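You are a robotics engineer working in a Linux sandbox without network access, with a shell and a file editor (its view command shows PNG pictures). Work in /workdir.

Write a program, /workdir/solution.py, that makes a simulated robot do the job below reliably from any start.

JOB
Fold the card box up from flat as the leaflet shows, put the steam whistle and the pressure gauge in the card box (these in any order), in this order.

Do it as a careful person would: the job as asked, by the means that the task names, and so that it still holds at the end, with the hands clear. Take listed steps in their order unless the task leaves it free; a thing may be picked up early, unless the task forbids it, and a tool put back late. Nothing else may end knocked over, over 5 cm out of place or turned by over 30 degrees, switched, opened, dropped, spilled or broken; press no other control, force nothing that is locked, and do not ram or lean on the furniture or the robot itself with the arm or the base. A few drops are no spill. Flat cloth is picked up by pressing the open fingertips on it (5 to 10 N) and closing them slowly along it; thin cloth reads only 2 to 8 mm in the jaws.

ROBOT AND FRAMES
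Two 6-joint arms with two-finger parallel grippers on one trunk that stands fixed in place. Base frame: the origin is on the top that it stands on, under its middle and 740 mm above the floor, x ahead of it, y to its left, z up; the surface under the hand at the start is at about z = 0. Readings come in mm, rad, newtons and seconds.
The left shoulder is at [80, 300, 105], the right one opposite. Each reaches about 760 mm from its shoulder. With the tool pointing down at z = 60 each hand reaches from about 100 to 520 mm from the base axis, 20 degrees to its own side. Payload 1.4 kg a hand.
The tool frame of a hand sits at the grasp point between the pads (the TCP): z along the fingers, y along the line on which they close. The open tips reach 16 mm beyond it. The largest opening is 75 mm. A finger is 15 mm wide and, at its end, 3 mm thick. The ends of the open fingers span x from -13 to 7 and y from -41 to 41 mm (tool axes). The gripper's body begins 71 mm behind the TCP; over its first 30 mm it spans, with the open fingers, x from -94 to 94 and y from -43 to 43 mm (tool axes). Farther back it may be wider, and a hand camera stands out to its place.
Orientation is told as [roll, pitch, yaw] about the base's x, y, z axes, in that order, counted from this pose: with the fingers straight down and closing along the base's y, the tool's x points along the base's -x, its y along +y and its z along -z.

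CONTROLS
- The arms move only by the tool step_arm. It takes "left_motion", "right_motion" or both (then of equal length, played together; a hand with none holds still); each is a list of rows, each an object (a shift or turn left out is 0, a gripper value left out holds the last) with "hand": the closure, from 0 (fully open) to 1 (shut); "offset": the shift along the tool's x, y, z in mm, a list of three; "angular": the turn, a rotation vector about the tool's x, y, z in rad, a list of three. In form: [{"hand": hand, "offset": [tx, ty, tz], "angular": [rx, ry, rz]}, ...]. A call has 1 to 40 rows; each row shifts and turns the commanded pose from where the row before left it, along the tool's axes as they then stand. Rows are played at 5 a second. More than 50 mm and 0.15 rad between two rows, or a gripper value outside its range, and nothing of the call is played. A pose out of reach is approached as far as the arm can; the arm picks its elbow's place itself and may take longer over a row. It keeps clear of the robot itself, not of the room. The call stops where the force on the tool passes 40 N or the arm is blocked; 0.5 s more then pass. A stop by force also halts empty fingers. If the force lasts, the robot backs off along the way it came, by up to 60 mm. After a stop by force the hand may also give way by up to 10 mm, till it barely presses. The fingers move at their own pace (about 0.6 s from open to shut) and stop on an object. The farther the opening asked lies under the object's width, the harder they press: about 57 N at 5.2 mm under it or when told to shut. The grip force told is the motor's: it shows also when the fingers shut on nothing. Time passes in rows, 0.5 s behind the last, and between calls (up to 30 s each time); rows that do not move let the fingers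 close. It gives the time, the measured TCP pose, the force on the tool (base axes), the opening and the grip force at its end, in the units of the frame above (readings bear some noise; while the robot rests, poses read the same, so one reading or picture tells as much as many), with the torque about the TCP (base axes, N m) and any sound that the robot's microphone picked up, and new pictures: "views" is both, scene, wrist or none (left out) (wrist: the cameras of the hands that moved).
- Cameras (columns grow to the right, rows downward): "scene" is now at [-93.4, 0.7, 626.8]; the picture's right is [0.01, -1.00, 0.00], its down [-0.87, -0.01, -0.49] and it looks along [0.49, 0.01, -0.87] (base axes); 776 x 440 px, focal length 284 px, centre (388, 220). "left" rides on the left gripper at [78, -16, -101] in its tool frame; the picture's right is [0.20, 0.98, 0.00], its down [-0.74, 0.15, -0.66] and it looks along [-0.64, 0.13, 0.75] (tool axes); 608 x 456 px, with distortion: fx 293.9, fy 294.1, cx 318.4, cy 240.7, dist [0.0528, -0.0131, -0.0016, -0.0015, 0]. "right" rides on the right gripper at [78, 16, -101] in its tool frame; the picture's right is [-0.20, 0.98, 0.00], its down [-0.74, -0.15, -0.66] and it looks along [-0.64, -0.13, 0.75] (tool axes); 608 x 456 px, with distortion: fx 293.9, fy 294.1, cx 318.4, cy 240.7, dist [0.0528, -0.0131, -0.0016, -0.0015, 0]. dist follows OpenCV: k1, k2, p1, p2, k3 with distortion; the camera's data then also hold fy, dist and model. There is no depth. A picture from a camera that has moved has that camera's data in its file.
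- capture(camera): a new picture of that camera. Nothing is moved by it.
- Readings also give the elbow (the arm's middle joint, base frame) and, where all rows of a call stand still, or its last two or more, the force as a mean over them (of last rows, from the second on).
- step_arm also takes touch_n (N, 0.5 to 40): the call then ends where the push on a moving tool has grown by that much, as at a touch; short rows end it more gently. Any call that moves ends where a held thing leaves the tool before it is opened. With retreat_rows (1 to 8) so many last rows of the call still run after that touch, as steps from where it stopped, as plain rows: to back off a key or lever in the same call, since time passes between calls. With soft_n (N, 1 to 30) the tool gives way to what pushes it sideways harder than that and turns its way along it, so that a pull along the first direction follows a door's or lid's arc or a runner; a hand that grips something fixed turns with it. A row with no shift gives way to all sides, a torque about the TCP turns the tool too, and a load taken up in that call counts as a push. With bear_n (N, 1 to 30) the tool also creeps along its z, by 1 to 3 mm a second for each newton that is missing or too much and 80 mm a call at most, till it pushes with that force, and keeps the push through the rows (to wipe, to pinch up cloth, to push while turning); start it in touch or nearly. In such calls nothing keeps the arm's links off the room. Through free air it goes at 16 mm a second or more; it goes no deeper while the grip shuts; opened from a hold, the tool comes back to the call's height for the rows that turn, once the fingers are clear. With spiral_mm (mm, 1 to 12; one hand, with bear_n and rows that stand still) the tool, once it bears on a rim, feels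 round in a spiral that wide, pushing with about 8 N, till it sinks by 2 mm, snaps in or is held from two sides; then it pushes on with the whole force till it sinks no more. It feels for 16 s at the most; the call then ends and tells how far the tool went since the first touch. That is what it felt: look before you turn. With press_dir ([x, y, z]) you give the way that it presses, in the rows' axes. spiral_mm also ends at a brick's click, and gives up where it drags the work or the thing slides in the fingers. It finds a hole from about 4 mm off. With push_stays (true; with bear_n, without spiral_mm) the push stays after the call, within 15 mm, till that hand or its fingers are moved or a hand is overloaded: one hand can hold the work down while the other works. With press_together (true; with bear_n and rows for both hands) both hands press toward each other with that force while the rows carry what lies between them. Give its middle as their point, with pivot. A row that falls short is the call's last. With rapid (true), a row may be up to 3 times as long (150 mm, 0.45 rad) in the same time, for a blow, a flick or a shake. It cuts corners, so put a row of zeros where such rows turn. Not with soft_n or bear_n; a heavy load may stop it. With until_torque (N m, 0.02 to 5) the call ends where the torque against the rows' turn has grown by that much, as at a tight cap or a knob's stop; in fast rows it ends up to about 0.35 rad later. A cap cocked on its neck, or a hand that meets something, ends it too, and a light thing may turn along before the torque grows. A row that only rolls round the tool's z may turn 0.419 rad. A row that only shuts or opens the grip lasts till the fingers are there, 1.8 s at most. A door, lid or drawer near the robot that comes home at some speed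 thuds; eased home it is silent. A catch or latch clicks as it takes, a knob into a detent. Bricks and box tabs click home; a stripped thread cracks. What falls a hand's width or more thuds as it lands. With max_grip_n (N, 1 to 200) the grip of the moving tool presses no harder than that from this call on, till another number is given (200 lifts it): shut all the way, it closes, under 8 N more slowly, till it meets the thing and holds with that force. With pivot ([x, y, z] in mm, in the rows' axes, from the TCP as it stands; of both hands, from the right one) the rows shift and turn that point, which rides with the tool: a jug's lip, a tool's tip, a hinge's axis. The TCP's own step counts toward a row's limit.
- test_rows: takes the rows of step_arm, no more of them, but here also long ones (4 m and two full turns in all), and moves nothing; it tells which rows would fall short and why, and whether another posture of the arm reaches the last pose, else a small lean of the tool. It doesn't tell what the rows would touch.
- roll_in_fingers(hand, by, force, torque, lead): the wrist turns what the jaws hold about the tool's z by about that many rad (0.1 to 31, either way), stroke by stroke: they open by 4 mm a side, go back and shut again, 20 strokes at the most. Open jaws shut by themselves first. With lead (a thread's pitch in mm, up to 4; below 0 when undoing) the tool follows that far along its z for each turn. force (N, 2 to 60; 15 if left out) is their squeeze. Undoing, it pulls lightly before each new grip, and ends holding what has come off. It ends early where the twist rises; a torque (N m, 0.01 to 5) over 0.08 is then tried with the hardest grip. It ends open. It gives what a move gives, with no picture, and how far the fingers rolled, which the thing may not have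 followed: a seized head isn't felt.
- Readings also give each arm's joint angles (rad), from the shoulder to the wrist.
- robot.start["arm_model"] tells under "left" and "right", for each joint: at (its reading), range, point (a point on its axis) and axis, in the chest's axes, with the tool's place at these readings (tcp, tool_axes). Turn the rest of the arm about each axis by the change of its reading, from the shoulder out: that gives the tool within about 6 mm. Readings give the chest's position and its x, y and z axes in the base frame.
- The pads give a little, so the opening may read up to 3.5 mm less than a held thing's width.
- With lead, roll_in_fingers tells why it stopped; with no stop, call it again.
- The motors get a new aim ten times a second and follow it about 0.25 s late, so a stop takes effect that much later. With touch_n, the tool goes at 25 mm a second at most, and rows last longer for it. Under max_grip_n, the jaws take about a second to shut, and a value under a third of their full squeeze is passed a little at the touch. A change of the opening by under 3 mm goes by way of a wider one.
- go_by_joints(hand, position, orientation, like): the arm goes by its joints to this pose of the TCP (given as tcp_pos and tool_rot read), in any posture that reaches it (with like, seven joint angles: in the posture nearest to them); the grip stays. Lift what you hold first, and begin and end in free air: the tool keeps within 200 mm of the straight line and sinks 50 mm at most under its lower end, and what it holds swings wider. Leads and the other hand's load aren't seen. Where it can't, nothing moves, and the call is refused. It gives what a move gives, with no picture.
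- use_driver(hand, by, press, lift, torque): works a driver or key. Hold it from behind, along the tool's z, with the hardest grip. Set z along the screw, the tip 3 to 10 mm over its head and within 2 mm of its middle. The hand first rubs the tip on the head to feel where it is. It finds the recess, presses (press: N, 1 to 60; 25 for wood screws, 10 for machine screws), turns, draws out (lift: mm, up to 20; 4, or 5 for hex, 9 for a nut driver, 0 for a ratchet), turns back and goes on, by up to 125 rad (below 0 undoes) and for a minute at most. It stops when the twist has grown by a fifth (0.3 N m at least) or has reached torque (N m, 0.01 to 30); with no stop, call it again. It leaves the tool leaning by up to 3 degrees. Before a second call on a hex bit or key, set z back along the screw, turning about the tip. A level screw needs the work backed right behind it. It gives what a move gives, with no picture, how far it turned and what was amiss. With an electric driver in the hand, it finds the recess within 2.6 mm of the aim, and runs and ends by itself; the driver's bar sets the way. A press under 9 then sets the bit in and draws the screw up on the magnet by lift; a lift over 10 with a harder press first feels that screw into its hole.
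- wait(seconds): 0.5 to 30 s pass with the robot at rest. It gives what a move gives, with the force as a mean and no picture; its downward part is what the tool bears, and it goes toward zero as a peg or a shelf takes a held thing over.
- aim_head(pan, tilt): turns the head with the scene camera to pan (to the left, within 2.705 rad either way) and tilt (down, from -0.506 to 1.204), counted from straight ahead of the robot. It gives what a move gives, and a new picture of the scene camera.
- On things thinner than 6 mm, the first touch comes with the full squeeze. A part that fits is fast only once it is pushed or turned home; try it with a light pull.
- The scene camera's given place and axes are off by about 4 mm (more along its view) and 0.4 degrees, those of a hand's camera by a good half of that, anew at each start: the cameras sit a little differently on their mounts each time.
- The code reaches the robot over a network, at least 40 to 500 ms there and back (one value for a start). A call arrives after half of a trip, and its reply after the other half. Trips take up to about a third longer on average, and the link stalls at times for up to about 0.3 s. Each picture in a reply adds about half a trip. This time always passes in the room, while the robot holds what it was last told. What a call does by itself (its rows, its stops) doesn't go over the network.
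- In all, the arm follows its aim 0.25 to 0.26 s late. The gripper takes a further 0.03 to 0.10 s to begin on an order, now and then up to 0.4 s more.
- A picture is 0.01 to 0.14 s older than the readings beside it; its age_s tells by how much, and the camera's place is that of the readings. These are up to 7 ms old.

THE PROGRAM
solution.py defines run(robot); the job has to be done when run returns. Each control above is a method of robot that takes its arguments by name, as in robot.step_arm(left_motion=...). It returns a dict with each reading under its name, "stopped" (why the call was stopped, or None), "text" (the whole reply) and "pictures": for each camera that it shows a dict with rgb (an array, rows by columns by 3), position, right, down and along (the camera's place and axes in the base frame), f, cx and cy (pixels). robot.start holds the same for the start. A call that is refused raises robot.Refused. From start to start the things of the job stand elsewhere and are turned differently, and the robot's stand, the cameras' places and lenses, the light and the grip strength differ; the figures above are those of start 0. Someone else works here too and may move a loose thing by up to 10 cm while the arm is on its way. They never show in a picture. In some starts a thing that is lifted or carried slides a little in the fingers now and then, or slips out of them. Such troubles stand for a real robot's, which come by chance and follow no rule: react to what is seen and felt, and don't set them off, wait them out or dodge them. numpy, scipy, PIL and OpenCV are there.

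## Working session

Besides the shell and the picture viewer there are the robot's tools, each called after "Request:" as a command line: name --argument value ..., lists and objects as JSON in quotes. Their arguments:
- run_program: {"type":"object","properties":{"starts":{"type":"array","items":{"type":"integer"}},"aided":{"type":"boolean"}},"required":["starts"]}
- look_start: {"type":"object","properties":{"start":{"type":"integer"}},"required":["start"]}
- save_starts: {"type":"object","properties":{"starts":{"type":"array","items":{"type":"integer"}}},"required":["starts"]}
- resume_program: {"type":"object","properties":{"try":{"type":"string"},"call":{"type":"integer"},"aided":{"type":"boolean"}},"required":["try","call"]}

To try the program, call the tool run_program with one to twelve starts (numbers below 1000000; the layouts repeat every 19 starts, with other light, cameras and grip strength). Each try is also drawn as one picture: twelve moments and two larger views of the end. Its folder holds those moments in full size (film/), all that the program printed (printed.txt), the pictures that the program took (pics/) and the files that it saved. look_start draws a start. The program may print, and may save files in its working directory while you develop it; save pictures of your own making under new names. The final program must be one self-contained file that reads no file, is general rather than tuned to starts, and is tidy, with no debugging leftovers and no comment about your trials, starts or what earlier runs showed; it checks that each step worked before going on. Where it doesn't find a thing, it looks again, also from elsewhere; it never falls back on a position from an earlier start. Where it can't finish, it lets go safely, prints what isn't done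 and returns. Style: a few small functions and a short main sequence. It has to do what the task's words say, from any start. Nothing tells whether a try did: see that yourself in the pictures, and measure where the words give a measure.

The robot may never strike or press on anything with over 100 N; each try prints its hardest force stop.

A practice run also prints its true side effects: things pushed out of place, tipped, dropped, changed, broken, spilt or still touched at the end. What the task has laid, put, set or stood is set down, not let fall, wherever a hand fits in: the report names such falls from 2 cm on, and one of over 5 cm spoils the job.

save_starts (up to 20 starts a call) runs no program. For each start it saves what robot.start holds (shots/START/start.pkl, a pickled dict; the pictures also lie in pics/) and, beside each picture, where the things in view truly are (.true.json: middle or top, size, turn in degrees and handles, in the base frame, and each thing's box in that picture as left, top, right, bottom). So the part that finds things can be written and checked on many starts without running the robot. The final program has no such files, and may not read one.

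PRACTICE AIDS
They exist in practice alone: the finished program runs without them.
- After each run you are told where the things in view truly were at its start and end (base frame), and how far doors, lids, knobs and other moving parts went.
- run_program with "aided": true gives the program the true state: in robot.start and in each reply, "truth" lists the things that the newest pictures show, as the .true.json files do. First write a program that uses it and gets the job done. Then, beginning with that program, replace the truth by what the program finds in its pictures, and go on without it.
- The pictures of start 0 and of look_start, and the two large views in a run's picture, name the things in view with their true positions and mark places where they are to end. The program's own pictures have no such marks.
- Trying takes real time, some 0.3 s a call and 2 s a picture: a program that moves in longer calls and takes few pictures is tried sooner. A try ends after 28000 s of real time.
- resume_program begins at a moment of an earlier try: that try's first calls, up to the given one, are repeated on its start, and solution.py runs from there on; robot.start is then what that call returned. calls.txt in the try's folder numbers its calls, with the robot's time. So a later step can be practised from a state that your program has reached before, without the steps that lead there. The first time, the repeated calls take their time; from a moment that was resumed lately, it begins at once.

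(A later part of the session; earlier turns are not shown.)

View /tmp/m0.png

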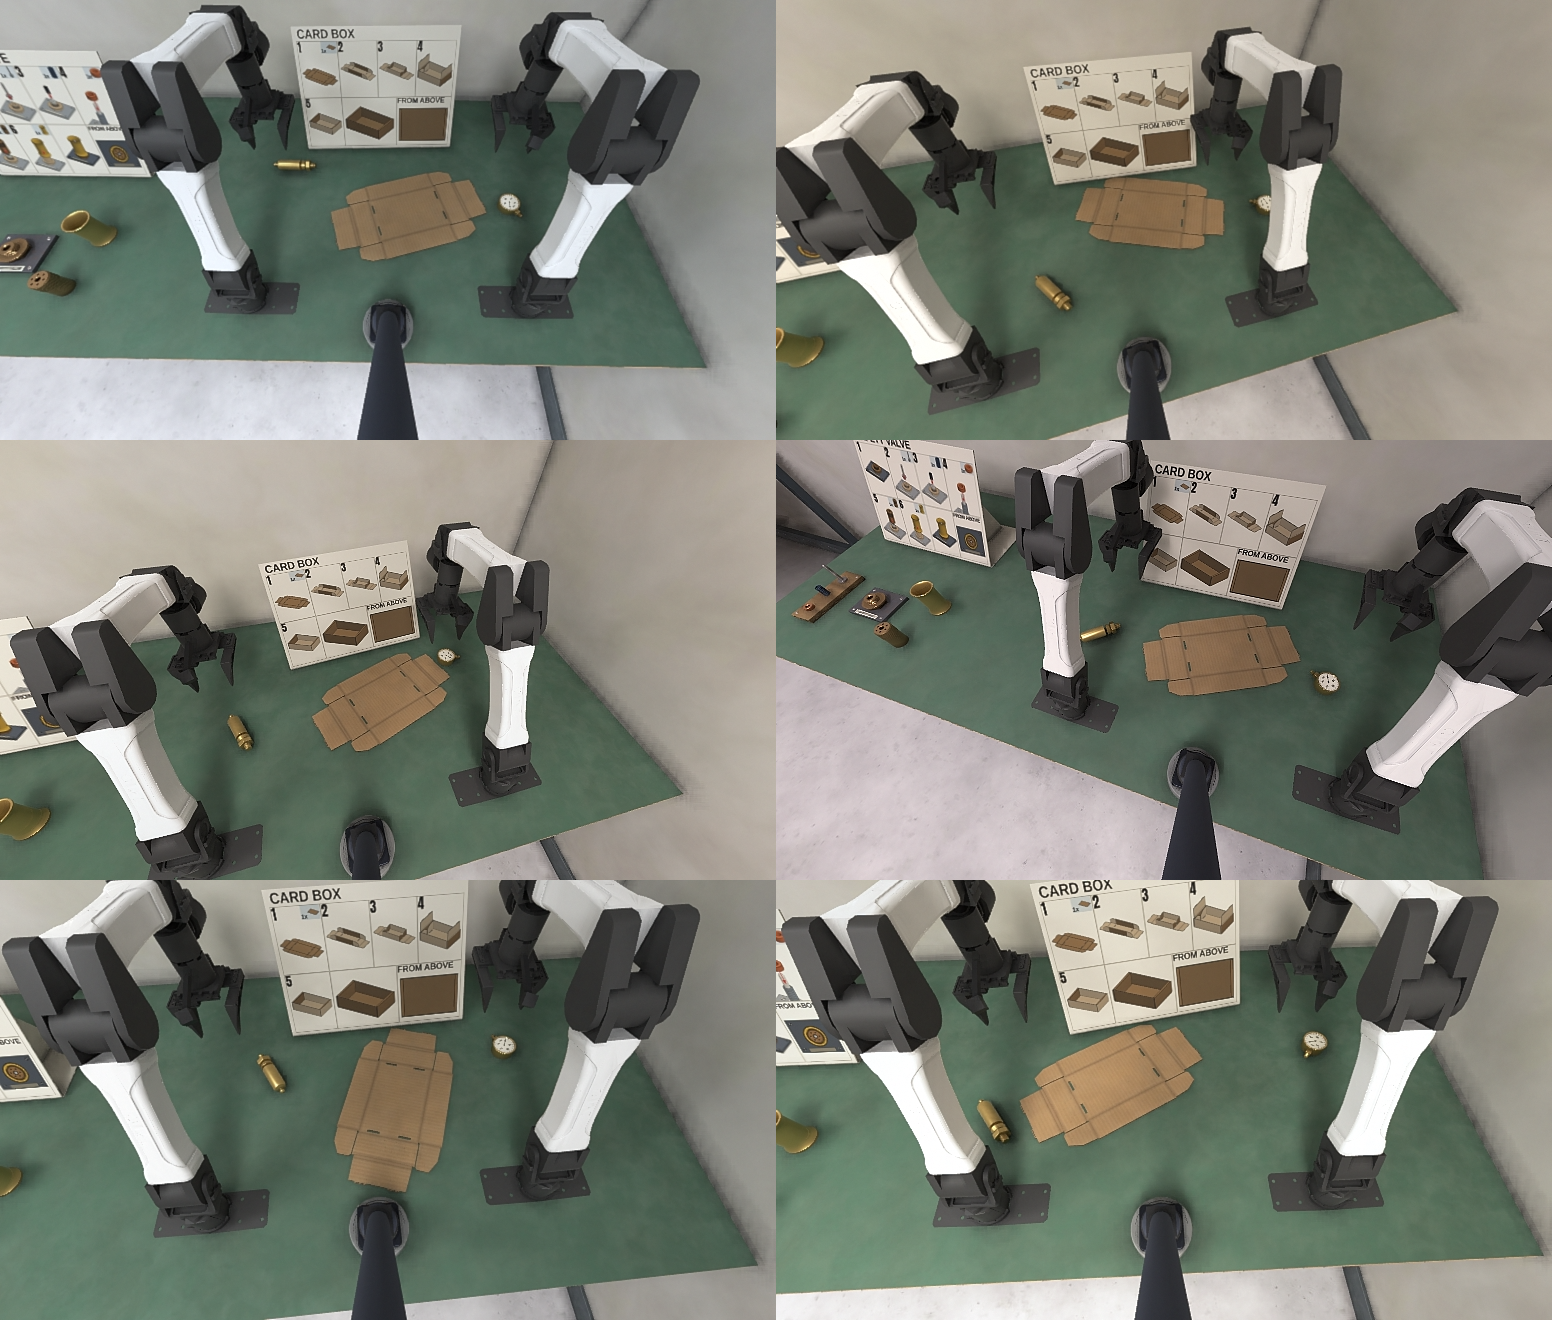

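View /tmp/leaf.png

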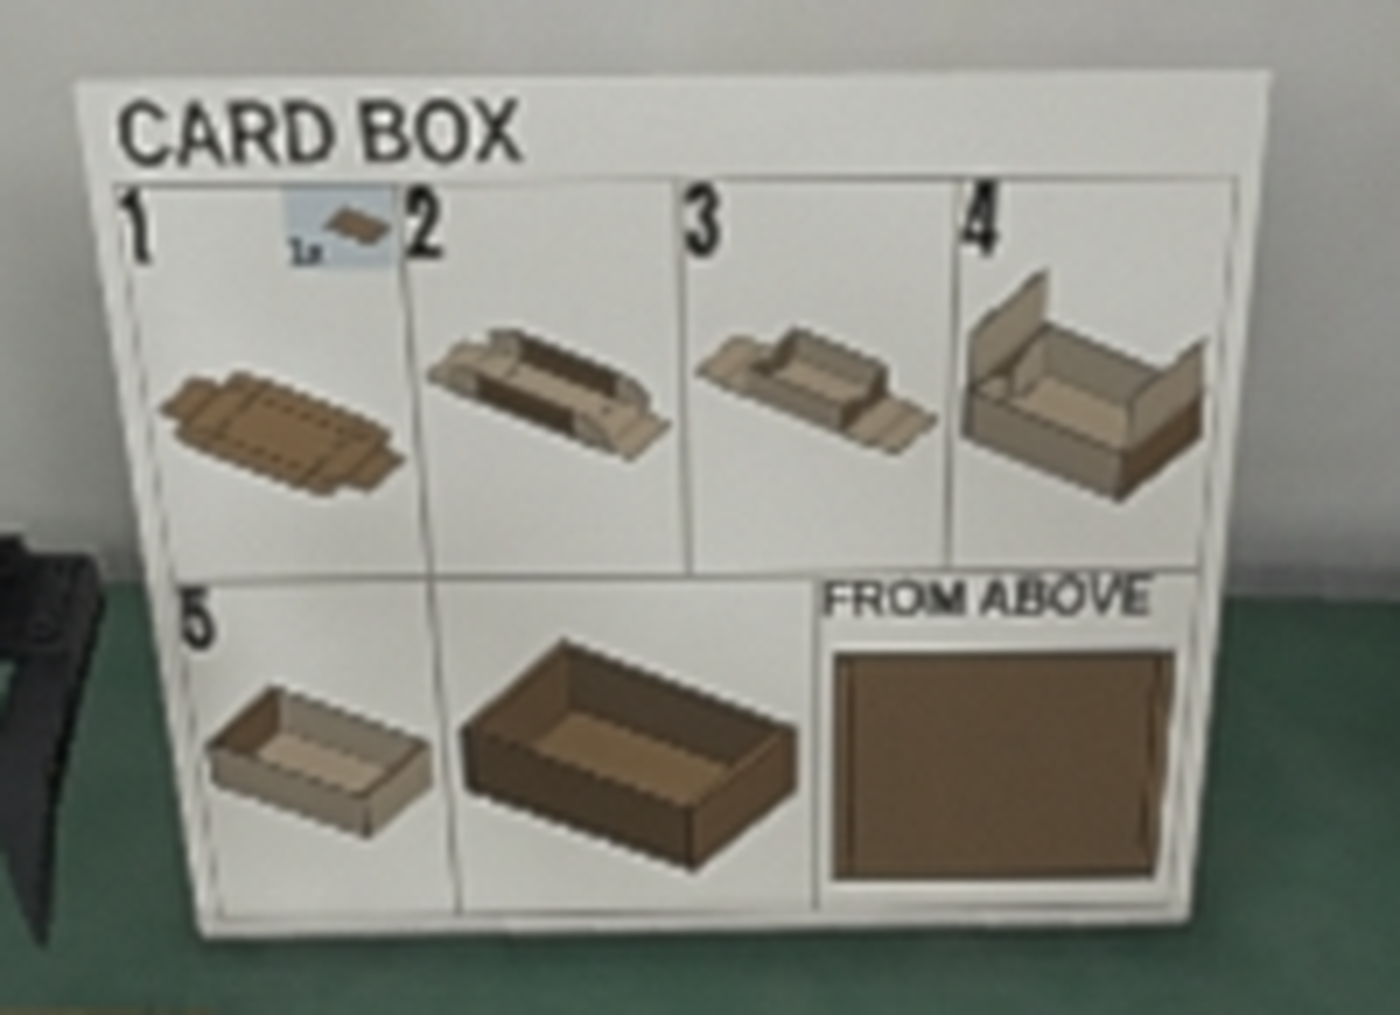

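View /tmp/m1.png

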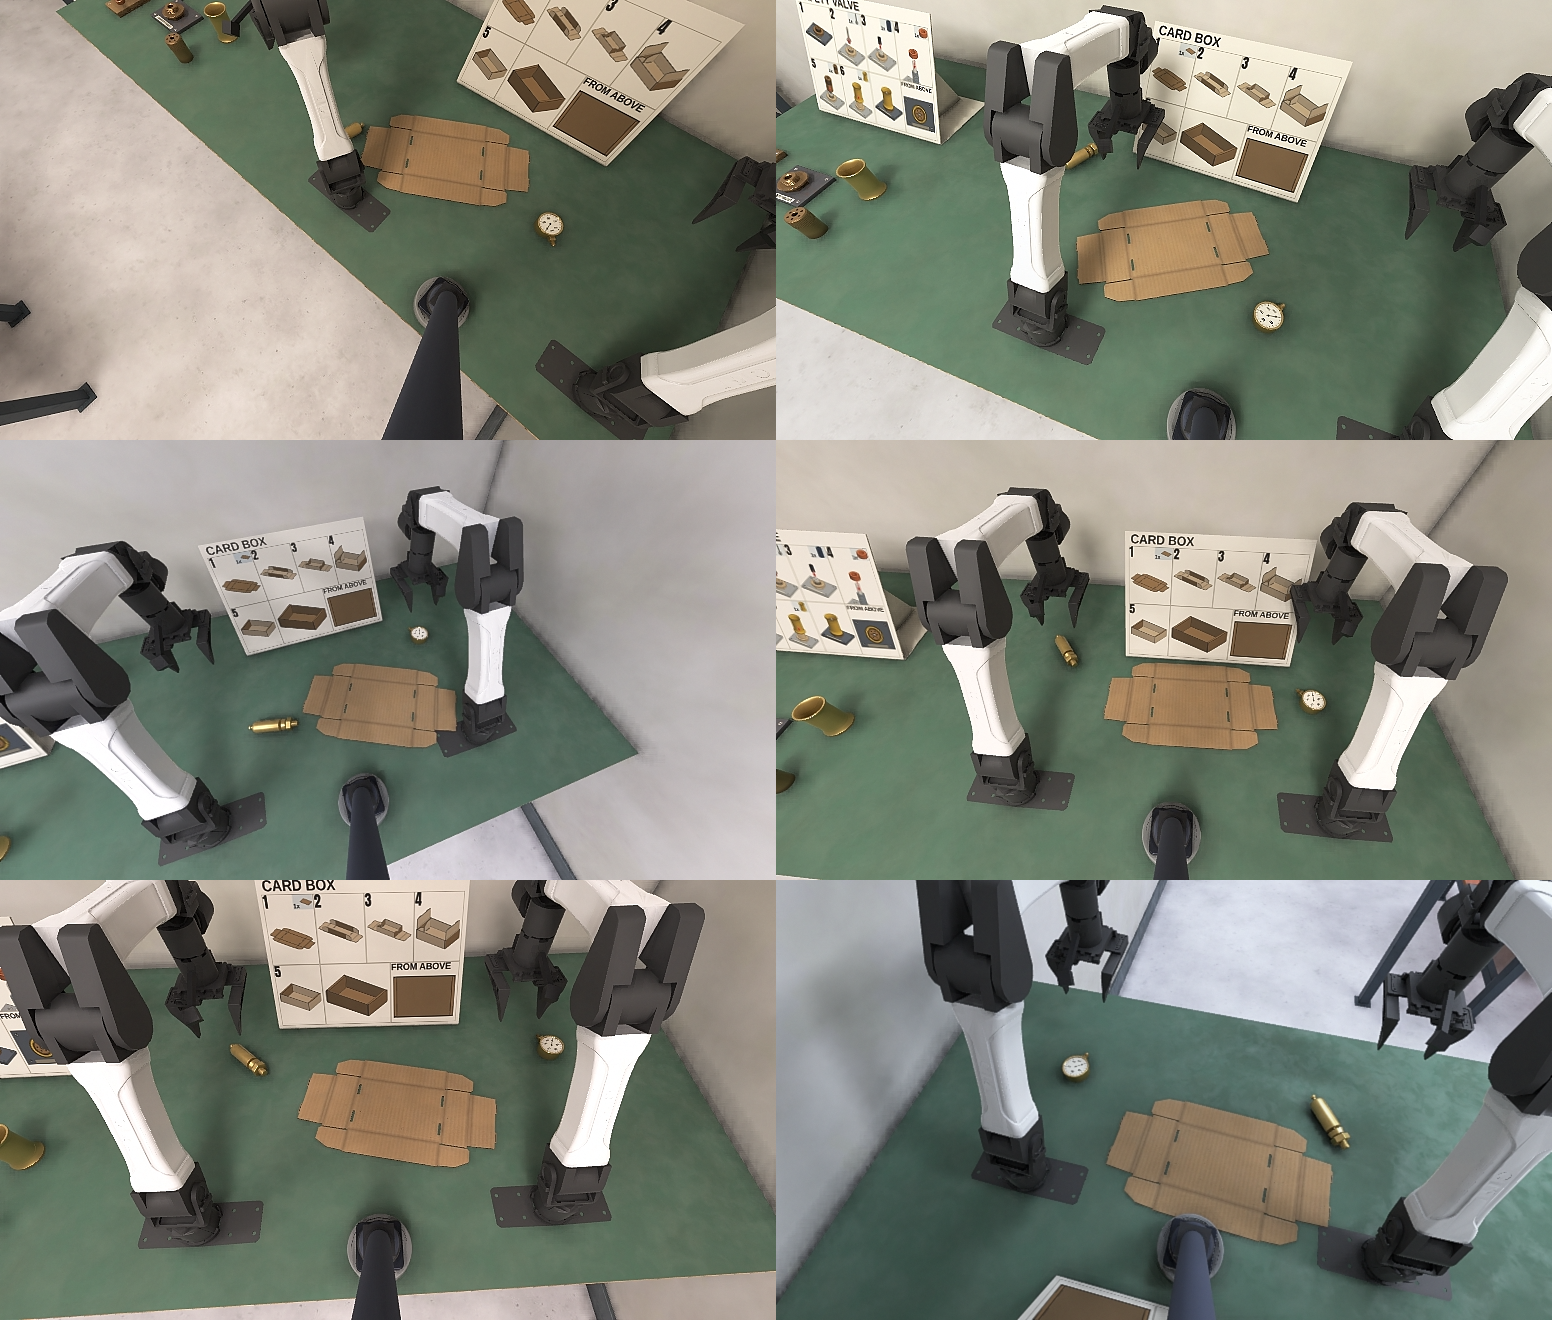

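View /tmp/m2.png

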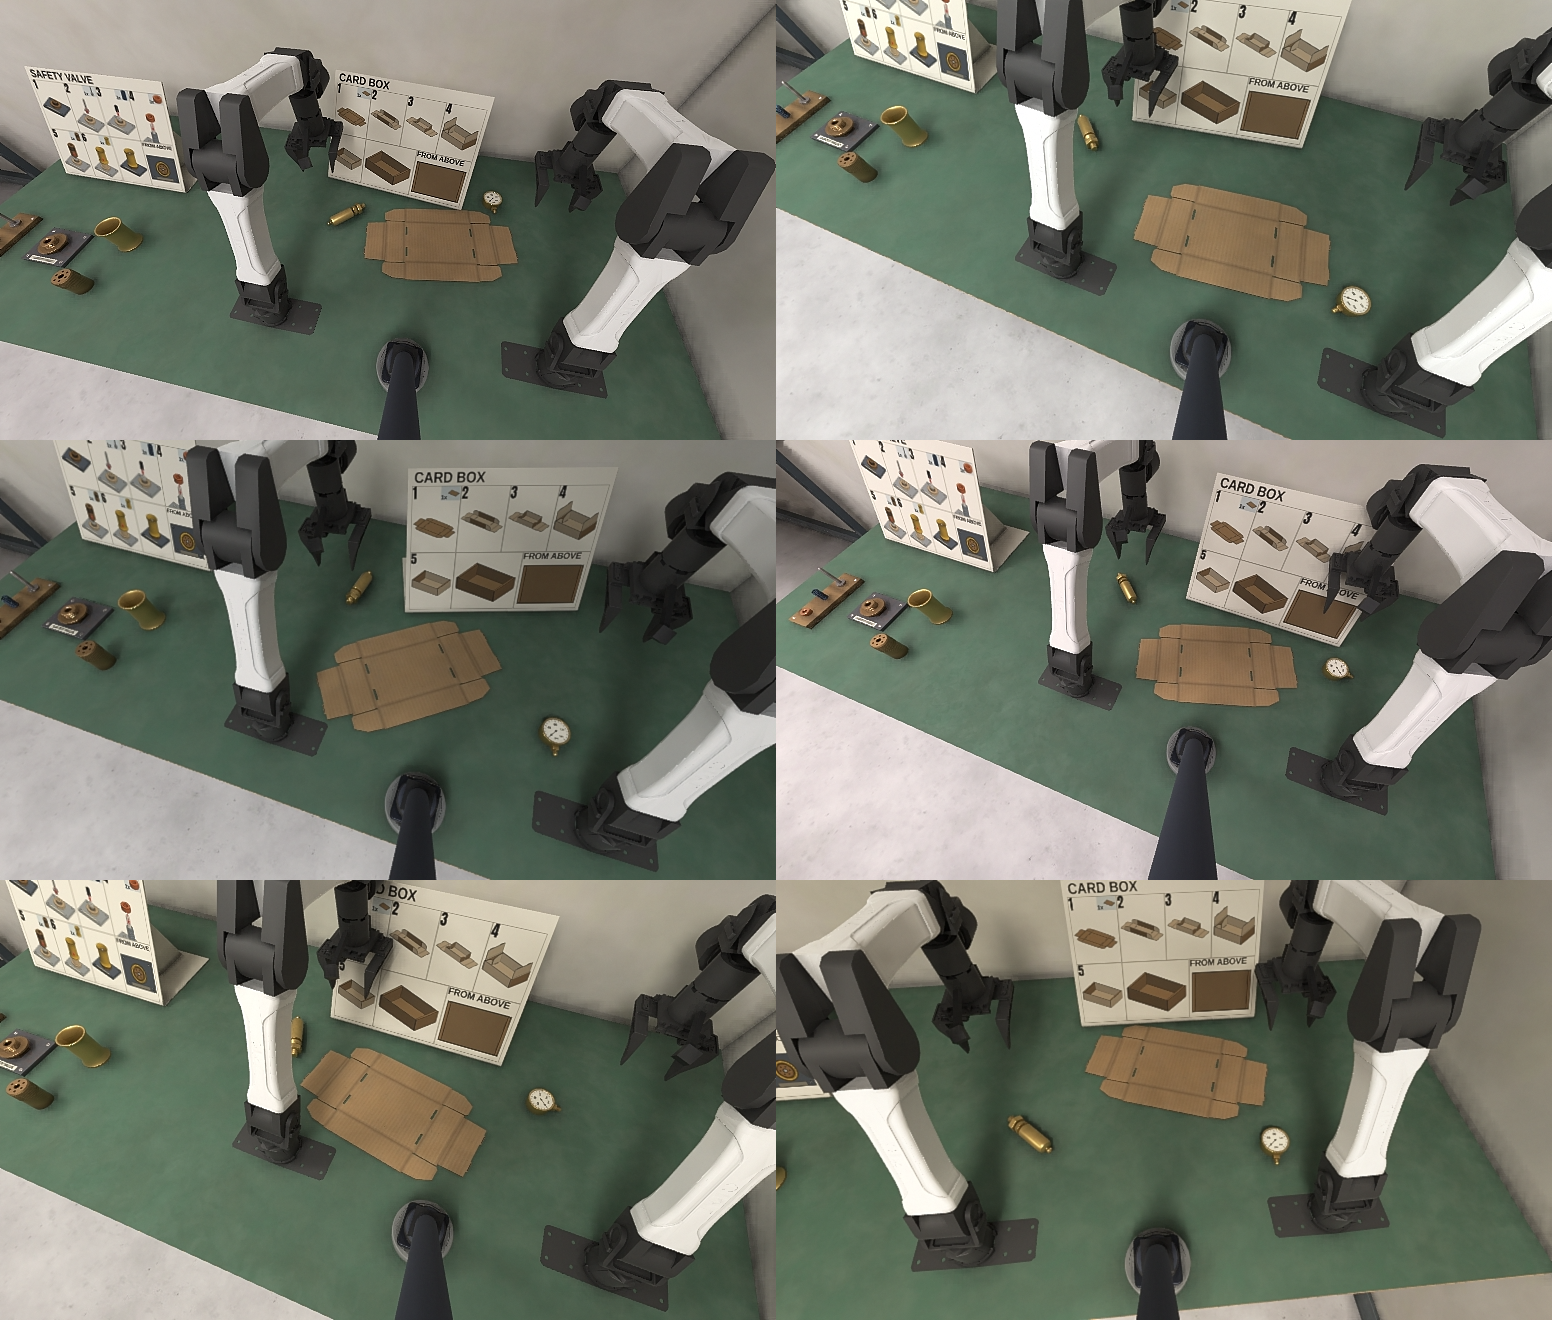

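```bash
cd /workdir; python3 -c "
import mujoco; print(mujoco.__version__)"; python3 -c "
import json,numpy as np
# geometry in the box frame, averaged over the starts
acc={}
for s in range(19):
    d=json.load(open(f'shots/{s}/pics/000_scene.true.json'))
    T={t['name']:t for t in d['things']}
    b=T['card box']
    if 'card box left inner wall' in T and 'card box right inner wall' in T:
        u=np.array(T['card box right inner wall']['centre'][:2])-np.array(T['card box left inner wall']['centre'][:2])
    else: continue
    u/=np.linalg.norm(u); v=np.array([-u[1],u[0]]); R=np.array([u,v])
    c=np.array(b['centre'][:2])
    for n,t in T.items():
        if 'moves' in t:
            r=[R@(np.array(t['centre'][:2])-c),R@(np.array(t['pivot'][:2])-c)]
            if 'handles' in t: r.append(R@(np.array(t['handles'][0][:2])-c))
            r.append([t['centre'][2],t['now']])
            acc.setdefault(n,[]).append(np.concatenate(r))
for n,a in sorted(acc.items()):
    print(n,len(a),np.round(np.mean(a,0),1),np.round(np.std(a,0),1))
"
```

```text
3.10.0
card box back wall 13 [-0.1 85.7 -0.  61.5  2.   0. ] [0.3 0.4 0.4 0.3 0.  0. ]
card box front wall 15 [ -0.1 -85.8  -0.1 -61.6   2.    0. ] [0.3 0.4 0.3 0.3 0.  0. ]
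card box left back ear 14 [-117.1   84.2  -90.    86.2 -139.6   80.     2.     0. ] [0.4 0.4 0.4 0.4 0.4 0.3 0.  0. ]
card box left front ear 15 [-116.9  -84.4  -89.8  -86.4 -139.5  -80.3    2.     0. ] [0.4 0.4 0.3 0.4 0.4 0.4 0.  0. ]
card box left inner wall 18 [-1.718e+02 -0.000e+00 -1.480e+02 -2.000e-01 -1.876e+02 -1.000e-01
  2.000e+00  0.000e+00] [0.4 0.2 0.4 0.4 0.3 0.4 0.  0. ]
card box left outer wall 18 [-117.6   -0.2  -93.3    0.     2.     0. ] [0.4 0.4 0.5 0.2 0.  0. ]
card box left wall top 18 [-1.449e+02 -1.000e-01 -1.414e+02 -0.000e+00  2.000e+00  0.000e+00] [0.4 0.4 0.5 0.4 0.  0. ]
card box right back ear 16 [116.8  84.3  89.8  86.3 139.2  80.1   2.    0. ] [0.4 0.5 0.4 0.5 0.5 0.4 0.  0. ]
card box right front ear 18 [116.8 -84.6  89.8 -86.2 139.3 -80.3   2.    0. ] [0.4 0.4 0.5 0.4 0.4 0.4 0.  0. ]
card box right inner wall 18 [ 1.716e+02 -0.000e+00  1.480e+02 -1.000e-01  1.873e+02 -1.000e-01
  2.000e+00  0.000e+00] [0.5 0.2 0.3 0.4 0.4 0.4 0.  0. ]
card box right outer wall 18 [ 1.173e+02 -1.000e-01  9.320e+01 -1.000e-01  2.000e+00  0.000e+00] [0.4 0.4 0.5 0.4 0.  0. ]
card box right wall top 18 [144.8  -0.2 141.2  -0.    2.    0. ] [0.4 0.4 0.4 0.5 0.  0. ]
```

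```bash
mkdir -p /workdir/dev && cd /workdir && cat > dev/base.py <<'EOF'
import numpy as np, cv2, time
from scipy.spatial.transform import Rotation as Rot
R0 = np.diag([-1., 1., -1.])
def rpy(r): return Rot.from_euler('xyz', r).as_matrix() @ R0
def to_rpy(R): return Rot.from_matrix(R @ R0).as_euler('xyz')
def rv(v): return Rot.from_rotvec(v).as_matrix()
def show(r, tag=''):
    s = f"[{tag}] t={r['clock']:.1f} stop={r['stopped']}"
    for h in ('left', 'right'):
        if h+'_tcp_pos' in r:
            s += f"\n    {h[0]} p={r[h+'_tcp_pos']} r={np.round(np.degrees(r[h+'_tool_rot']),1).tolist()} F={r[h+'_force']} w={r[h+'_width']}"
    print(s)
def folds(r):
    out = {}
    for t in r.get('truth', []) or []:
        if 'now' in t: out[t['name'][9:]] = t['now']
        elif t['name'] == 'card box': out['box'] = (t['centre'], t['yaw'], t['tilt'])
    return out
class Bot:
    def __init__(s, robot):
        s.robot = robot; s.r = robot.start
        s.cmd = {h: s.pose(h) for h in ('left', 'right')}
    def pose(s, h): return np.array(s.r[h+'_tcp_pos'], float), rpy(s.r[h+'_tool_rot'])
    def rows(s, h, way, n, hand=None):
        p, R = s.cmd[h]; out = []
        for (p1, R1), k in zip(way, n):
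            w = Rot.from_matrix(R.T @ R1).as_rotvec() / k; d = (np.array(p1, float) - p) / k
            for i in range(k):
                row = {'offset': (R.T @ d).tolist(), 'angular': w.tolist()}
                if hand is not None: row['hand'] = hand
                out.append(row); p = p + d; R = R @ rv(w)
        s.cmd[h] = (p, R)
        return out
    def go(s, left=None, right=None, mm=35, rad=0.12, hl=None, hr=None, tag='', **kw):
        ways = {h: (w if isinstance(w, list) else [w]) for h, w in (('left', left), ('right', right)) if w is not None}
        m = max(len(w) for w in ways.values()); n = [1]*m
        for h, w in ways.items():
            p, R = s.cmd[h]
            for i, (p1, R1) in enumerate(w):
                n[i] = max(n[i], int(np.ceil(np.linalg.norm(np.array(p1)-p)/mm)), int(np.ceil(Rot.from_matrix(R.T@R1).magnitude()/rad)))
                p, R = np.array(p1, float), R1
        rows = {h+'_motion': s.rows(h, w, n, hl if h == 'left' else hr) for h, w in ways.items()}
        tot = sum(n); views = kw.pop('views', 'none')
        for a in range(0, tot, 40):
            s.r = s.robot.step_arm(**{k: v[a:a+40] for k, v in rows.items()}, views=views if a+40 >= tot else 'none', **kw)
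            if s.r['stopped']: break
        show(s.r, tag)
        for h in ways: print('      cmd', h[0], np.round(s.cmd[h][0], 1), np.round(np.degrees(to_rpy(s.cmd[h][1])), 1))
        return s.r
EOF
cat > dev/e1.py <<'EOF'
def run(robot):
    import os; print(os.getcwd(), os.listdir('.'))
    b = Bot(robot)
    print(robot.start.get('truth'))
    D = np.radians
    r = b.go(left=([330, 150, 200], rpy(D([0, 0, -30]))), right=([330, -200, 200], rpy(D([0,0,30]))), views='both', tag='a')
    print(r['text']); print(r.keys()); print(folds(r))
    r = b.go(right=([300, -60, 130], rpy(D([0,35,17]))), left=([300, 250, 200], rpy(D([0,0,0]))), views='both', tag='b')
    r = b.go(right=([290, -150, 60], rpy(D([0,35,17]))), views='both', tag='c')
    r = b.go(right=([420, -50, 150], rpy(D([0,-35,10]))), views='both', tag='leaflet')
    r = b.go(right=([300, -60, 120], rpy(D([0,0,0]))), left=([300, 130, 100], rpy(D([0,0,-90]))), views='both', tag='look at the hand')
    r = b.go(right=([300, -60, 120], rpy(D([0,0,90]))), views='both', tag='look at the hand')
    r = b.go(right=[([300, -60, 120], rpy(D([0,0,90])))]*5, hr=1, views='none', tag='shut')
    robot.capture(camera='left'); robot.capture(camera='right')
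    r = b.go(right=([300, -60, 120], rpy(D([0,0,0]))), views='both', tag='look at the hand')
    r=robot.capture(camera='left'); print(r.keys(), r['text'])
    r=robot.test_rows(right_motion=[{'offset':[-600,0,0]}]); print(r)
EOF
cat dev/base.py dev/e1.py > solution.py
```

```text
(no output)
```

Request:
run_program --starts '[0]' --aided true

```text
start 0: the program ran to its end; ended at 20 s after 12 calls; force stops 0; side effects: none; picture: runs/002_start0/film.png
truly, at the start (base frame, mm): card box middle [286.0, -50.0, 2.0], turned -73.0 degrees; steam whistle middle [429.0, 269.0, 14.0], turned 179.0 degrees; card box inside top [290.0, -49.0, 3.0], turned -73.0 degrees; pressure gauge middle [302.0, -314.0, 12.0], turned -52.0 degrees; card box right inner wall middle [335.0, -214.0, 2.0], turned to 0.0 degrees (shut 90.0, open 0.0); card box right wall top middle [327.0, -189.0, 2.0], turned to 0.0 degrees (shut 90.0, open 0.0); card box right outer wall middle [319.0, -162.0, 2.0], turned to 0.0 degrees (shut 90.0, open 0.0); card box right back ear middle [400.0, -138.0, 2.0], turned to 0.0 degrees (shut 90.0, open 0.0); card box right front ear middle [238.0, -186.0, 2.0], turned to 0.0 degrees (shut 90.0, open 0.0); card box left back ear middle [333.0, 86.0, 2.0], turned to 0.0 degrees (shut 90.0, open 0.0); card box left inner wall middle [237.0, 115.0, 2.0], turned to 0.0 degrees (shut 90.0, open 0.0); card box left wall top middle [244.0, 89.0, 2.0], turned to 0.0 degrees (shut 90.0, open 0.0); card box back wall middle [368.0, -25.0, 2.0], turned to 0.0 degrees (shut 90.0, open 0.0); card box left outer wall middle [252.0, 63.0, 2.0], turned to 0.0 degrees (shut 90.0, open 0.0); card box front wall middle [204.0, -74.0, 2.0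], turned to 0.0 degrees (shut 90.0, open 0.0); box leaflet middle [605.0, 37.0, 133.0], turned -88.0 degrees
truly, at the end (base frame, mm): card box middle [286.0, -50.0, 2.0], turned -73.0 degrees; steam whistle middle [429.0, 269.0, 14.0], turned 179.0 degrees; card box inside top [290.0, -49.0, 3.0], turned -73.0 degrees; pressure gauge middle [302.0, -314.0, 12.0], turned -52.0 degrees; card box left back ear middle [333.0, 86.0, 2.0], turned to 0.0 degrees (shut 90.0, open 0.0); card box left wall top middle [244.0, 89.0, 2.0], turned to 0.0 degrees (shut 90.0, open 0.0); card box left inner wall middle [237.0, 115.0, 2.0], turned to 0.0 degrees (shut 90.0, open 0.0); card box left outer wall middle [252.0, 63.0, 2.0], turned to 0.0 degrees (shut 90.0, open 0.0); card box back wall middle [368.0, -25.0, 2.0], turned to 0.0 degrees (shut 90.0, open 0.0); card box right inner wall middle [335.0, -214.0, 2.0], turned to 0.0 degrees (shut 90.0, open 0.0); card box right wall top middle [327.0, -189.0, 2.0], turned to 0.0 degrees (shut 90.0, open 0.0); card box right outer wall middle [319.0, -162.0, 2.0], turned to 0.0 degrees (shut 90.0, open 0.0); card box left front ear middle [172.0, 38.0, 2.0], turned to 0.0 degrees (shut 90.0, open 0.0); card box right back ear middle [400.0, -138.0, 2.0], turned to 0.0 degrees (shut 90.0, open 0.0); card box right front ear middle [238.0, -186.0, 2.0], turned to 0.0 degrees (shut 90.0, open 0.0); card box front wall middle [204.0, -74.0, 2.0], turned to 0.0 degrees (shut 90.0, open 0.0)
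truly, parts that move: card box right inner wall turns from 90 (shut) to 0 (open) degrees: 0 at the start, 0 to 0 on the way, 0 at the end; card box right wall top turns from 90 (shut) to 0 (open) degrees: 0 at the start, 0 to 0 on the way, 0 at the end; card box right outer wall turns from 90 (shut) to 0 (open) degrees: 0 at the start, 0 to 0 on the way, 0 at the end; card box right back ear turns from 90 (shut) to 0 (open) degrees: 0 at the start, 0 to 0 on the way, 0 at the end; card box right front ear turns from 90 (shut) to 0 (open) degrees: 0 at the start, 0 to 0 on the way, 0 at the end; card box left back ear turns from 90 (shut) to 0 (open) degrees: 0 at the start, 0 to 0 on the way, 0 at the end; card box left inner wall turns from 90 (shut) to 0 (open) degrees: 0 at the start, 0 to 0 on the way, 0 at the end; card box left wall top turns from 90 (shut) to 0 (open) degrees: 0 at the start, 0 to 0 on the way, 0 at the end
-314.0, 12.0], 'size': [51.0, 70.0, 23.0], 'yaw': -52.0, 'tilt': 0, 'foot_top_z': [0.0, 23.0]}, {'name': 'card box left back ear', 'centre': [333.0, 86.0, 2.0], 'handles': [[323.0, 107.0, 2.0]], 'moves': 'turns', 'axis': [0.96, 0.29, 0.0], 'pivot': [343.0, 61.0, 2.0], 'now': 0.0, 'shut_open': [90.0, 0.0]}, {'name': 'card box left wall top', 'centre': [244.0, 89.0, 2.0], 'moves': 'turns', 'axis': [0.96, 0.29, 0.0], 'pivot': [245.0, 86.0, 2.0], 'now': 0.0, 'shut_open': [90.0, 0.0]}, {'name': 'card box left inner wall', 'centre': [237.0, 115.0, 2.0], 'handles': [[232.0, 130.0, 2.0]], 'moves': 'turns', 'axis': [0.96, 0.29, 0.0], 'pivot': [243.0, 92.0, 2.0], 'now': 0.0, 'shut_open': [90.0, 0.0]}, {'name': 'card box left outer wall', 'centre': [252.0, 63.0, 2.0], 'moves': 'turns', 'axis': [0.96, 0.29, 0.0], 'pivot': [259.0, 40.0, 2.0], 'now': 0.0,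 'shut_open': [90.0, 0.0]}, {'name': 'card box back wall', 'centre': [368.0, -25.0, 2.0], 'moves': 'turns', 'axis': [0.29, -0.96, 0.0], 'pivot': [345.0, -32.0, 2.0], 'now': 0.0, 'shut_open': [90.0, 0.0]}, {'name': 'card box right inner wall', 'centre': [335.0, -214.0, 2.0], 'handles': [[339.0, -229.0, 2.0]], 'moves': 'turns', 'axis': [-0.96, -0.29, 0.0], 'pivot': [328.0, -192.0, 2.0], 'now': 0.0, 'shut_open': [90.0, 0.0]}, {'name': 'card box right wall top', 'centre': [327.0, -189.0, 2.0], 'moves': 'turns', 'axis': [-0.96, -0.29, 0.0], 'pivot': [326.0, -185.0, 2.0], 'now': 0.0, 'shut_open': [90.0, 0.0]}, {'name': 'card box right outer wall', 'centre': [319.0, -162.0, 2.0], 'moves': 'turns', 'axis': [-0.96, -0.29, 0.0], 'pivot': [312.0, -139.0, 2.0], 'now': 0.0, 'shut_open': [90.0, 0.0]}, {'name': 'card box left front ear', 'centre': [172.0, 38.0, 2.0], 'handles': [[169.0, 61.0, 2.0]], 'moves': 'turns', 'axis': [0.96, 0.29, 0.0], 'pivot': [177.0, 12.0, 2.0], 'now': 0.0, 'shut_open': [90.0, 0.0]}, {'name': 'card box right back ear', 'centre': [400.0, -138.0, 2.0], 'handles': [[402.0, -160.0, 2.0]], 'moves': 'turns', 'axis': [-0.96, -0.29, 0.0], 'pivot': [394.0, -111.0, 2.0], 'now': 0.0, 'shut_open': [90.0, 0.0]}, {'name': 'card box right front ear', 'centre': [238.0, -186.0, 2.0], 'handles': [[249.0, -206.0, 2.0]], 'moves': 'turns', 'axis': [-0.96, -0.29, 0.0], 'pivot': [229.0, -160.0, 2.0], 'now': 0.0, 'shut_open': [90.0, 0.0]}, {'name': 'card box front wall', 'centre': [204.0, -74.0, 2.0], 'moves': 'turns', 'axis': [-0.29, 0.96, 0.0], 'pivot': [227.0, -67.0, 2.0], 'now': 0.0, 'shut_open': [90.0, 0.0]}], 'pictures': {}}
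```

```bash
cd /workdir; ls -R runs/002_start0 | head -80; cut -c1-300 runs/002_start0/printed.txt; cat runs/002_start0/calls.txt | cut -c1-200
```

```text
runs/002_start0:
calls.txt
film
film.png
pics
printed.txt
solution.py

runs/002_start0/film:
00_0s.png
01_1s.png
02_1s.png
03_2s.png
04_4s.png
05_7s.png
06_7s.png
07_10s.png
08_14s.png
09_20s.png
10_20s.png
11_20s.png

runs/002_start0/pics:
000_left.json
000_left.png
000_right.json
000_right.png
000_scene.json
000_scene.png
001_left.json
001_left.png
001_right.json
001_right.png
001_scene.json
001_scene.png
002_left.json
002_left.png
002_right.json
002_right.png
002_scene.json
002_scene.png
003_right.json
003_right.png
003_scene.json
003_scene.png
004_right.json
004_right.png
004_scene.json
004_scene.png
005_left.json
005_left.png
005_right.json
005_right.png
005_scene.json
005_scene.png
006_right.json
006_right.png
006_scene.json
006_scene.png
008_left.json
008_left.png
009_right.json
009_right.png
010_right.json
010_right.png
010_scene.json
010_scene.png
011_left.json
011_left.png
/workdir/runs/002_start0 ['.link', 'solution.py', 'printed.txt', 'pics']
[{'name': 'card box', 'centre': [286.0, -50.0, 2.0], 'size': [186.0, 123.0, 3.0], 'yaw': -73.0, 'tilt': 0, 'foot_top_z': [0.0, 3.0]}, {'name': 'steam whistle', 'centre': [429.0, 269.0, 14.0], 'size': [32.0, 116.0, 28.0], 'yaw': 179.0, 'tilt': 0, 'foot_top_z': [0.0, 28.0]}, {'name': 'card box inside'
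[a] t=1.5 stop=None
    l p=[362.4, 218.5, 159.1] r=[-0.5, 0.4, -15.3] F=[-1.0, 0.7, -1.2] w=74.9
    r p=[365.3, -244.5, 162.2] r=[0.5, 0.0, 15.1] F=[1.2, 0.3, 1.6] w=74.9
      cmd l [330. 150. 200.] [  0.   0. -30.]
      cmd r [ 330. -200.  200.] [ 0.  0. 30.]
clock: 1.5
left_tcp_pos: [362.4, 218.5, 159.1]
left_tool_rot: [-0.009, 0.007, -0.267]
left_force: [-1.0, 0.7, -1.2]
left_ft_torque: [0.04, 0.01, 0.05]
left_width: 74.9
left_grasp_force: 0.0
left_joint angles: [0.26, 0.353, 0.0, 1.276, 1.522, 1.562, -0.007]
left_elbow: [166.7, 272.4, 353.1]
left hand out of reach, approached as far as the arm can: row 4 (row 4: joint 4 at its end (1 is at the shoulder); short by 26.0 mm and 0.07 rad)
right_tcp_pos: [365.3, -244.5, 162.2]
right_tool_rot: [0.009, 0.0, 0.264]
right_force: [1.2, 0.3, 1.6]
right_ft_torque: [0.02, -0.03, 0.0]
right_width: 74.9
right_grasp_force: 0.1
right_joint angles: [0.187, 0.333, 0.0, 1.286, 1.522, 1.562, -0.079]
right_elbow: [165.5, -283.1, 353.0]
right hand out of reach, approached as far as the arm can: row 4 (row 4: joint 4 at its end (1 is at the shoulder); short by 21.0 mm and 0.07 rad)
left joints allow a turn about the tool's z of: [2.094, -2.094]
right joints allow a turn about the tool's z of: [2.269, -2.094]
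chest position: [-0.0, -0.0, 104.9]
chest axes: [[1.0, 0.0, 0.0], [0.0, 1.0, 0.0], [0.0, 0.0, 1.0]]
head pan, tilt: [0.01, 1.058]
dict_keys(['stopped', 'text', 'clock', 'left_tcp_pos', 'left_tool_rot', 'left_force', 'left_ft_torque', 'left_width', 'left_grasp_force', 'left_joint angles', 'left_elbow', 'left hand out of reach, approached as far as the arm can', 'right_tcp_pos', 'right_tool_rot', 'right_force', 'right_ft_torque'
{'box': ([286.0, -50.0, 2.0], -73.0, 0), 'right inner wall': 0.0, 'right wall top': 0.0, 'right outer wall': 0.0, 'right back ear': 0.0, 'left back ear': 0.0, 'right front ear': 0.0, 'left inner wall': 0.0, 'left wall top': 0.0, 'left outer wall': 0.0, 'back wall': 0.0, 'front wall': 0.0, 'left fron
[b] t=2.4 stop=None
    l p=[353.3, 232.9, 162.8] r=[-0.5, 0.3, -11.3] F=[2.4, 0.0, 0.2] w=74.9
    r p=[364.1, -242.3, 161.6] r=[0.5, 0.1, 15.2] F=[1.3, -0.1, 1.1] w=74.9
      cmd l [300. 250. 200.] [ 0.  0. -0.]
      cmd r [300. -60. 130.] [ 0. 35. 17.]
[c] t=3.9 stop=None
    l p=[353.1, 233.1, 162.7] r=[-0.5, 0.4, -11.3] F=[1.8, -0.3, 1.0] w=74.9
    r p=[393.9, -318.0, 87.9] r=[0.2, -0.2, 15.0] F=[-0.1, 0.9, 0.4] w=74.9
      cmd r [ 290. -150.   60.] [ 0. 35. 17.]
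[leaflet] t=7.0 stop=None
    l p=[353.1, 233.2, 162.7] r=[-0.5, 0.4, -11.2] F=[0.1, -0.1, 0.6] w=74.9
    r p=[451.0, -245.3, 243.6] r=[11.5, -68.2, -1.1] F=[1.7, -0.4, 0.8] w=74.9
      cmd r [420. -50. 150.] [  0. -35.  10.]
[look at the hand] t=10.4 stop=None
    l p=[331.5, 116.4, 69.9] r=[0.4, -1.0, -99.7] F=[-0.3, 0.1, 0.9] w=74.9
    r p=[365.5, -243.5, 152.4] r=[11.3, -32.9, -5.0] F=[-0.7, 0.0, 0.1] w=74.9
      cmd l [300. 130. 100.] [  0.   0. -90.]
      cmd r [300. -60. 120.] [-0.  0.  0.]
[look at the hand] t=13.9 stop=None
    l p=[330.9, 116.4, 69.0] r=[0.4, -0.9, -99.8] F=[-0.5, 0.4, 0.1] w=74.9
    r p=[366.9, -240.8, 152.7] r=[-32.8, -10.1, 90.8] F=[1.0, 0.8, 1.3] w=74.9
      cmd r [300. -60. 120.] [ 0. -0. 90.]
[shut] t=16.1 stop=None
    l p=[330.8, 116.4, 68.9] r=[0.4, -0.9, -99.8] F=[0.2, 0.4, -0.1] w=74.9
    r p=[366.5, -241.3, 152.6] r=[-32.9, -10.0, 91.1] F=[0.3, 0.2, 1.8] w=0.0
      cmd r [300. -60. 120.] [ 0. -0. 90.]
[look at the hand] t=19.9 stop=None
    l p=[330.7, 116.4, 68.7] r=[0.3, -0.9, -99.8] F=[-0.2, -0.2, 0.7] w=74.9
    r p=[366.2, -241.7, 152.5] r=[11.2, -33.1, -4.7] F=[-1.4, -0.4, -1.4] w=0.0
      cmd r [300. -60. 120.] [-0.  0.  0.]
dict_keys(['stopped', 'text', 'taken', 'truth', 'pictures']) taken
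{'stopped': None, 'text': 'right hand would fall short: row 1 (row 1: joint 4 at its end (1 is at the shoulder); short by 406.0 mm and 0.0 rad; no clear posture reaches the last pose from here)', 'right hand would fall short': 'row 1 (row 1: joint 4 at its end (1 is at the shoulder); short by 406.0 
1 1.5 s step_arm
2 2.4 s step_arm
3 3.9 s step_arm
4 7.0 s step_arm
5 10.4 s step_arm
6 13.9 s step_arm
7 16.1 s step_arm
8 16.1 s capture
9 16.2 s capture
10 19.9 s step_arm
11 20.0 s capture
12 20.1 s test_rows
```

View /workdir/runs/002_start0/film.png

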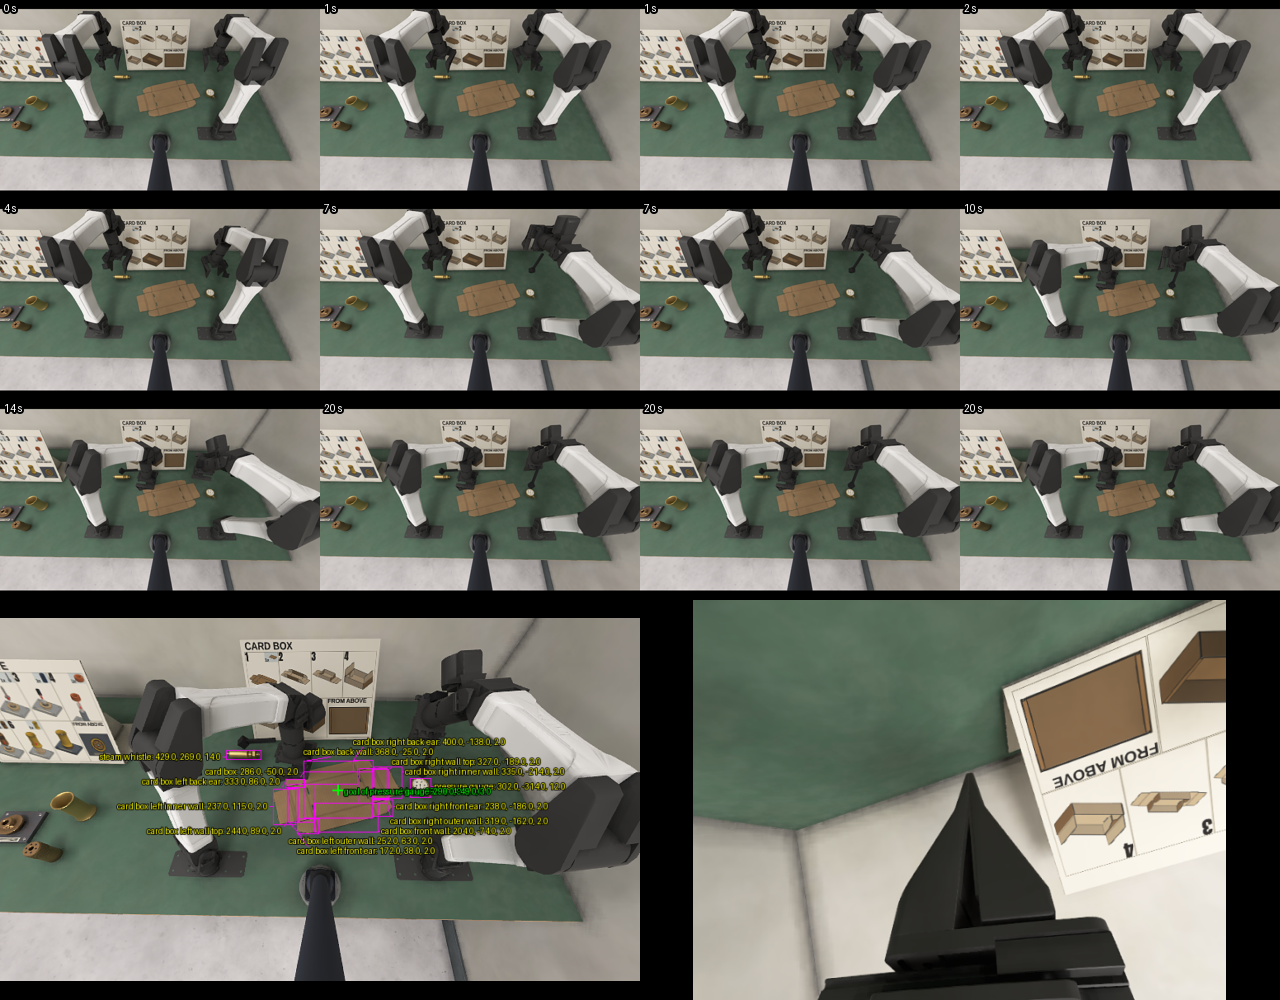

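```bash
cd /workdir && cat > dev/kin.py <<'EOF'
class Arm:
    def __init__(s, start, h):
        m = start['arm_model'][h]; k = [0, 1, 3, 4, 5, 6]
        C = np.array(start['chest axes']).T; c = np.array(start['chest position'])
        s.at = np.array(m['at'])[k]; s.lim = np.array(m['range'])[k]
        s.pt = np.array(m['point'])[k] @ C.T + c
        ax = np.array(m['axis'])[k] @ C.T; s.ax = ax/np.linalg.norm(ax, axis=1)[:, None]
        s.tcp = C @ np.array(m['tcp']) + c
        s.R = Rot.from_matrix(C @ np.array(m['tool_axes']).T).as_matrix()
    def fk(s, q):
        R = np.eye(3); t = np.zeros(3); P = []; A = []
        for i in range(6):
            P.append(R @ s.pt[i] + t); A.append(R @ s.ax[i])
            Ri = cv2.Rodrigues(s.ax[i]*(q[i]-s.at[i]))[0]
            t = t + R @ (s.pt[i] - Ri @ s.pt[i]); R = R @ Ri
        return R @ s.tcp + t, R @ s.R, np.array(P), np.array(A)
    def ik(s, p, R, q=None, margin=0.03):
        q = (s.at if q is None else np.array(q)).copy()
        for it in range(60):
            p0, R1, P, A = s.fk(q)
            e = np.r_[p-p0, 150*cv2.Rodrigues(R @ R1.T)[0].ravel()]
            if np.linalg.norm(e) < 0.05: break
            J = np.r_[np.cross(A, p0-P).T, 150*A.T]
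            d = np.linalg.solve(J.T@J + 25*np.eye(6), J.T@e)
            q = np.clip(q + d*min(1, 0.4/np.abs(d).max()), s.lim[:, 0]+margin, s.lim[:, 1]-margin)
        return q, np.linalg.norm(e)
EOF
cat > /tmp/t1.py <<'EOF'
exec(open('/workdir/dev/base.py').read()); exec(open('/workdir/dev/kin.py').read())
import pickle
st=pickle.load(open('/workdir/shots/0/start.pkl','rb'))
L=Arm(st,'left'); Rr=Arm(st,'right')
print(L.fk(np.array([0.26, 0.353, 1.276, 1.522, 1.562, -0.007]))[0], '[362.4, 218.5, 159.1]')
print(Rr.fk(np.array([0.187, 0.333, 1.286, 1.522, 1.562, -0.079]))[0], '[365.3, -244.5, 162.2]')
D=np.radians
for pitch in (20,10,0,-10,-20,-30,-45,-60,-75):
  print('pitch',pitch)
  for z in (250,200,160,120,80,40,10):
    print('  z',z, [r for r in range(100,720,20) if L.ik(np.array([60+r,300,z]),rpy(D([0,pitch,0])))[1]<1][::100], [r for r in range(100,720,20) if L.ik(np.array([60+r,300,z]),rpy(D([0,pitch,0])))[1]<1][-1:])
EOF
python3 /tmp/t1.py | tr '\n' ' ' | sed 's/pitch/\npitch/g'
```

```text
[362.20759775 218.41851298 158.37455609] [362.4, 218.5, 159.1] [ 365.12265345 -244.36791022  162.25414763] [365.3, -244.5, 162.2] 
pitch 20   z 250 [] []   z 200 [] []   z 160 [] []   z 120 [] []   z 80 [100] [260]   z 40 [100] [320]   z 10 [100] [340] 
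pitch 10   z 250 [] []   z 200 [] []   z 160 [] []   z 120 [100] [280]   z 80 [100] [340]   z 40 [100] [380]   z 10 [100] [400] 
pitch 0   z 250 [] []   z 200 [] []   z 160 [160] [300]   z 120 [100] [380]   z 80 [100] [420]   z 40 [100] [440]   z 10 [100] [460] 
pitch -10   z 250 [] []   z 200 [180] [320]   z 160 [100] [400]   z 120 [100] [440]   z 80 [100] [480]   z 40 [100] [500]   z 10 [100] [500] 
pitch -20   z 250 [240] [320]   z 200 [120] [440]   z 160 [100] [480]   z 120 [100] [500]   z 80 [100] [520]   z 40 [100] [540]   z 10 [100] [540] 
pitch -30   z 250 [140] [440]   z 200 [100] [500]   z 160 [100] [520]   z 120 [100] [540]   z 80 [100] [560]   z 40 [100] [580]   z 10 [100] [600] 
pitch -45   z 250 [100] [540]   z 200 [100] [580]   z 160 [100] [600]   z 120 [100] [620]   z 80 [100] [640]   z 40 [120] [640]   z 10 [140] [660] 
pitch -60   z 250 [100] [620]   z 200 [100] [640]   z 160 [100] [660]   z 120 [140] [680]   z 80 [180] [700]   z 40 [200] [700]   z 10 [280] [700] 
pitch -75   z 250 [100] [680]   z 200 [160] [700]   z 160 [200] [700]   z 120 [220] [700]   z 80 [300] [700]   z 40 [340] [700]   z 10 [340] [700] 
```

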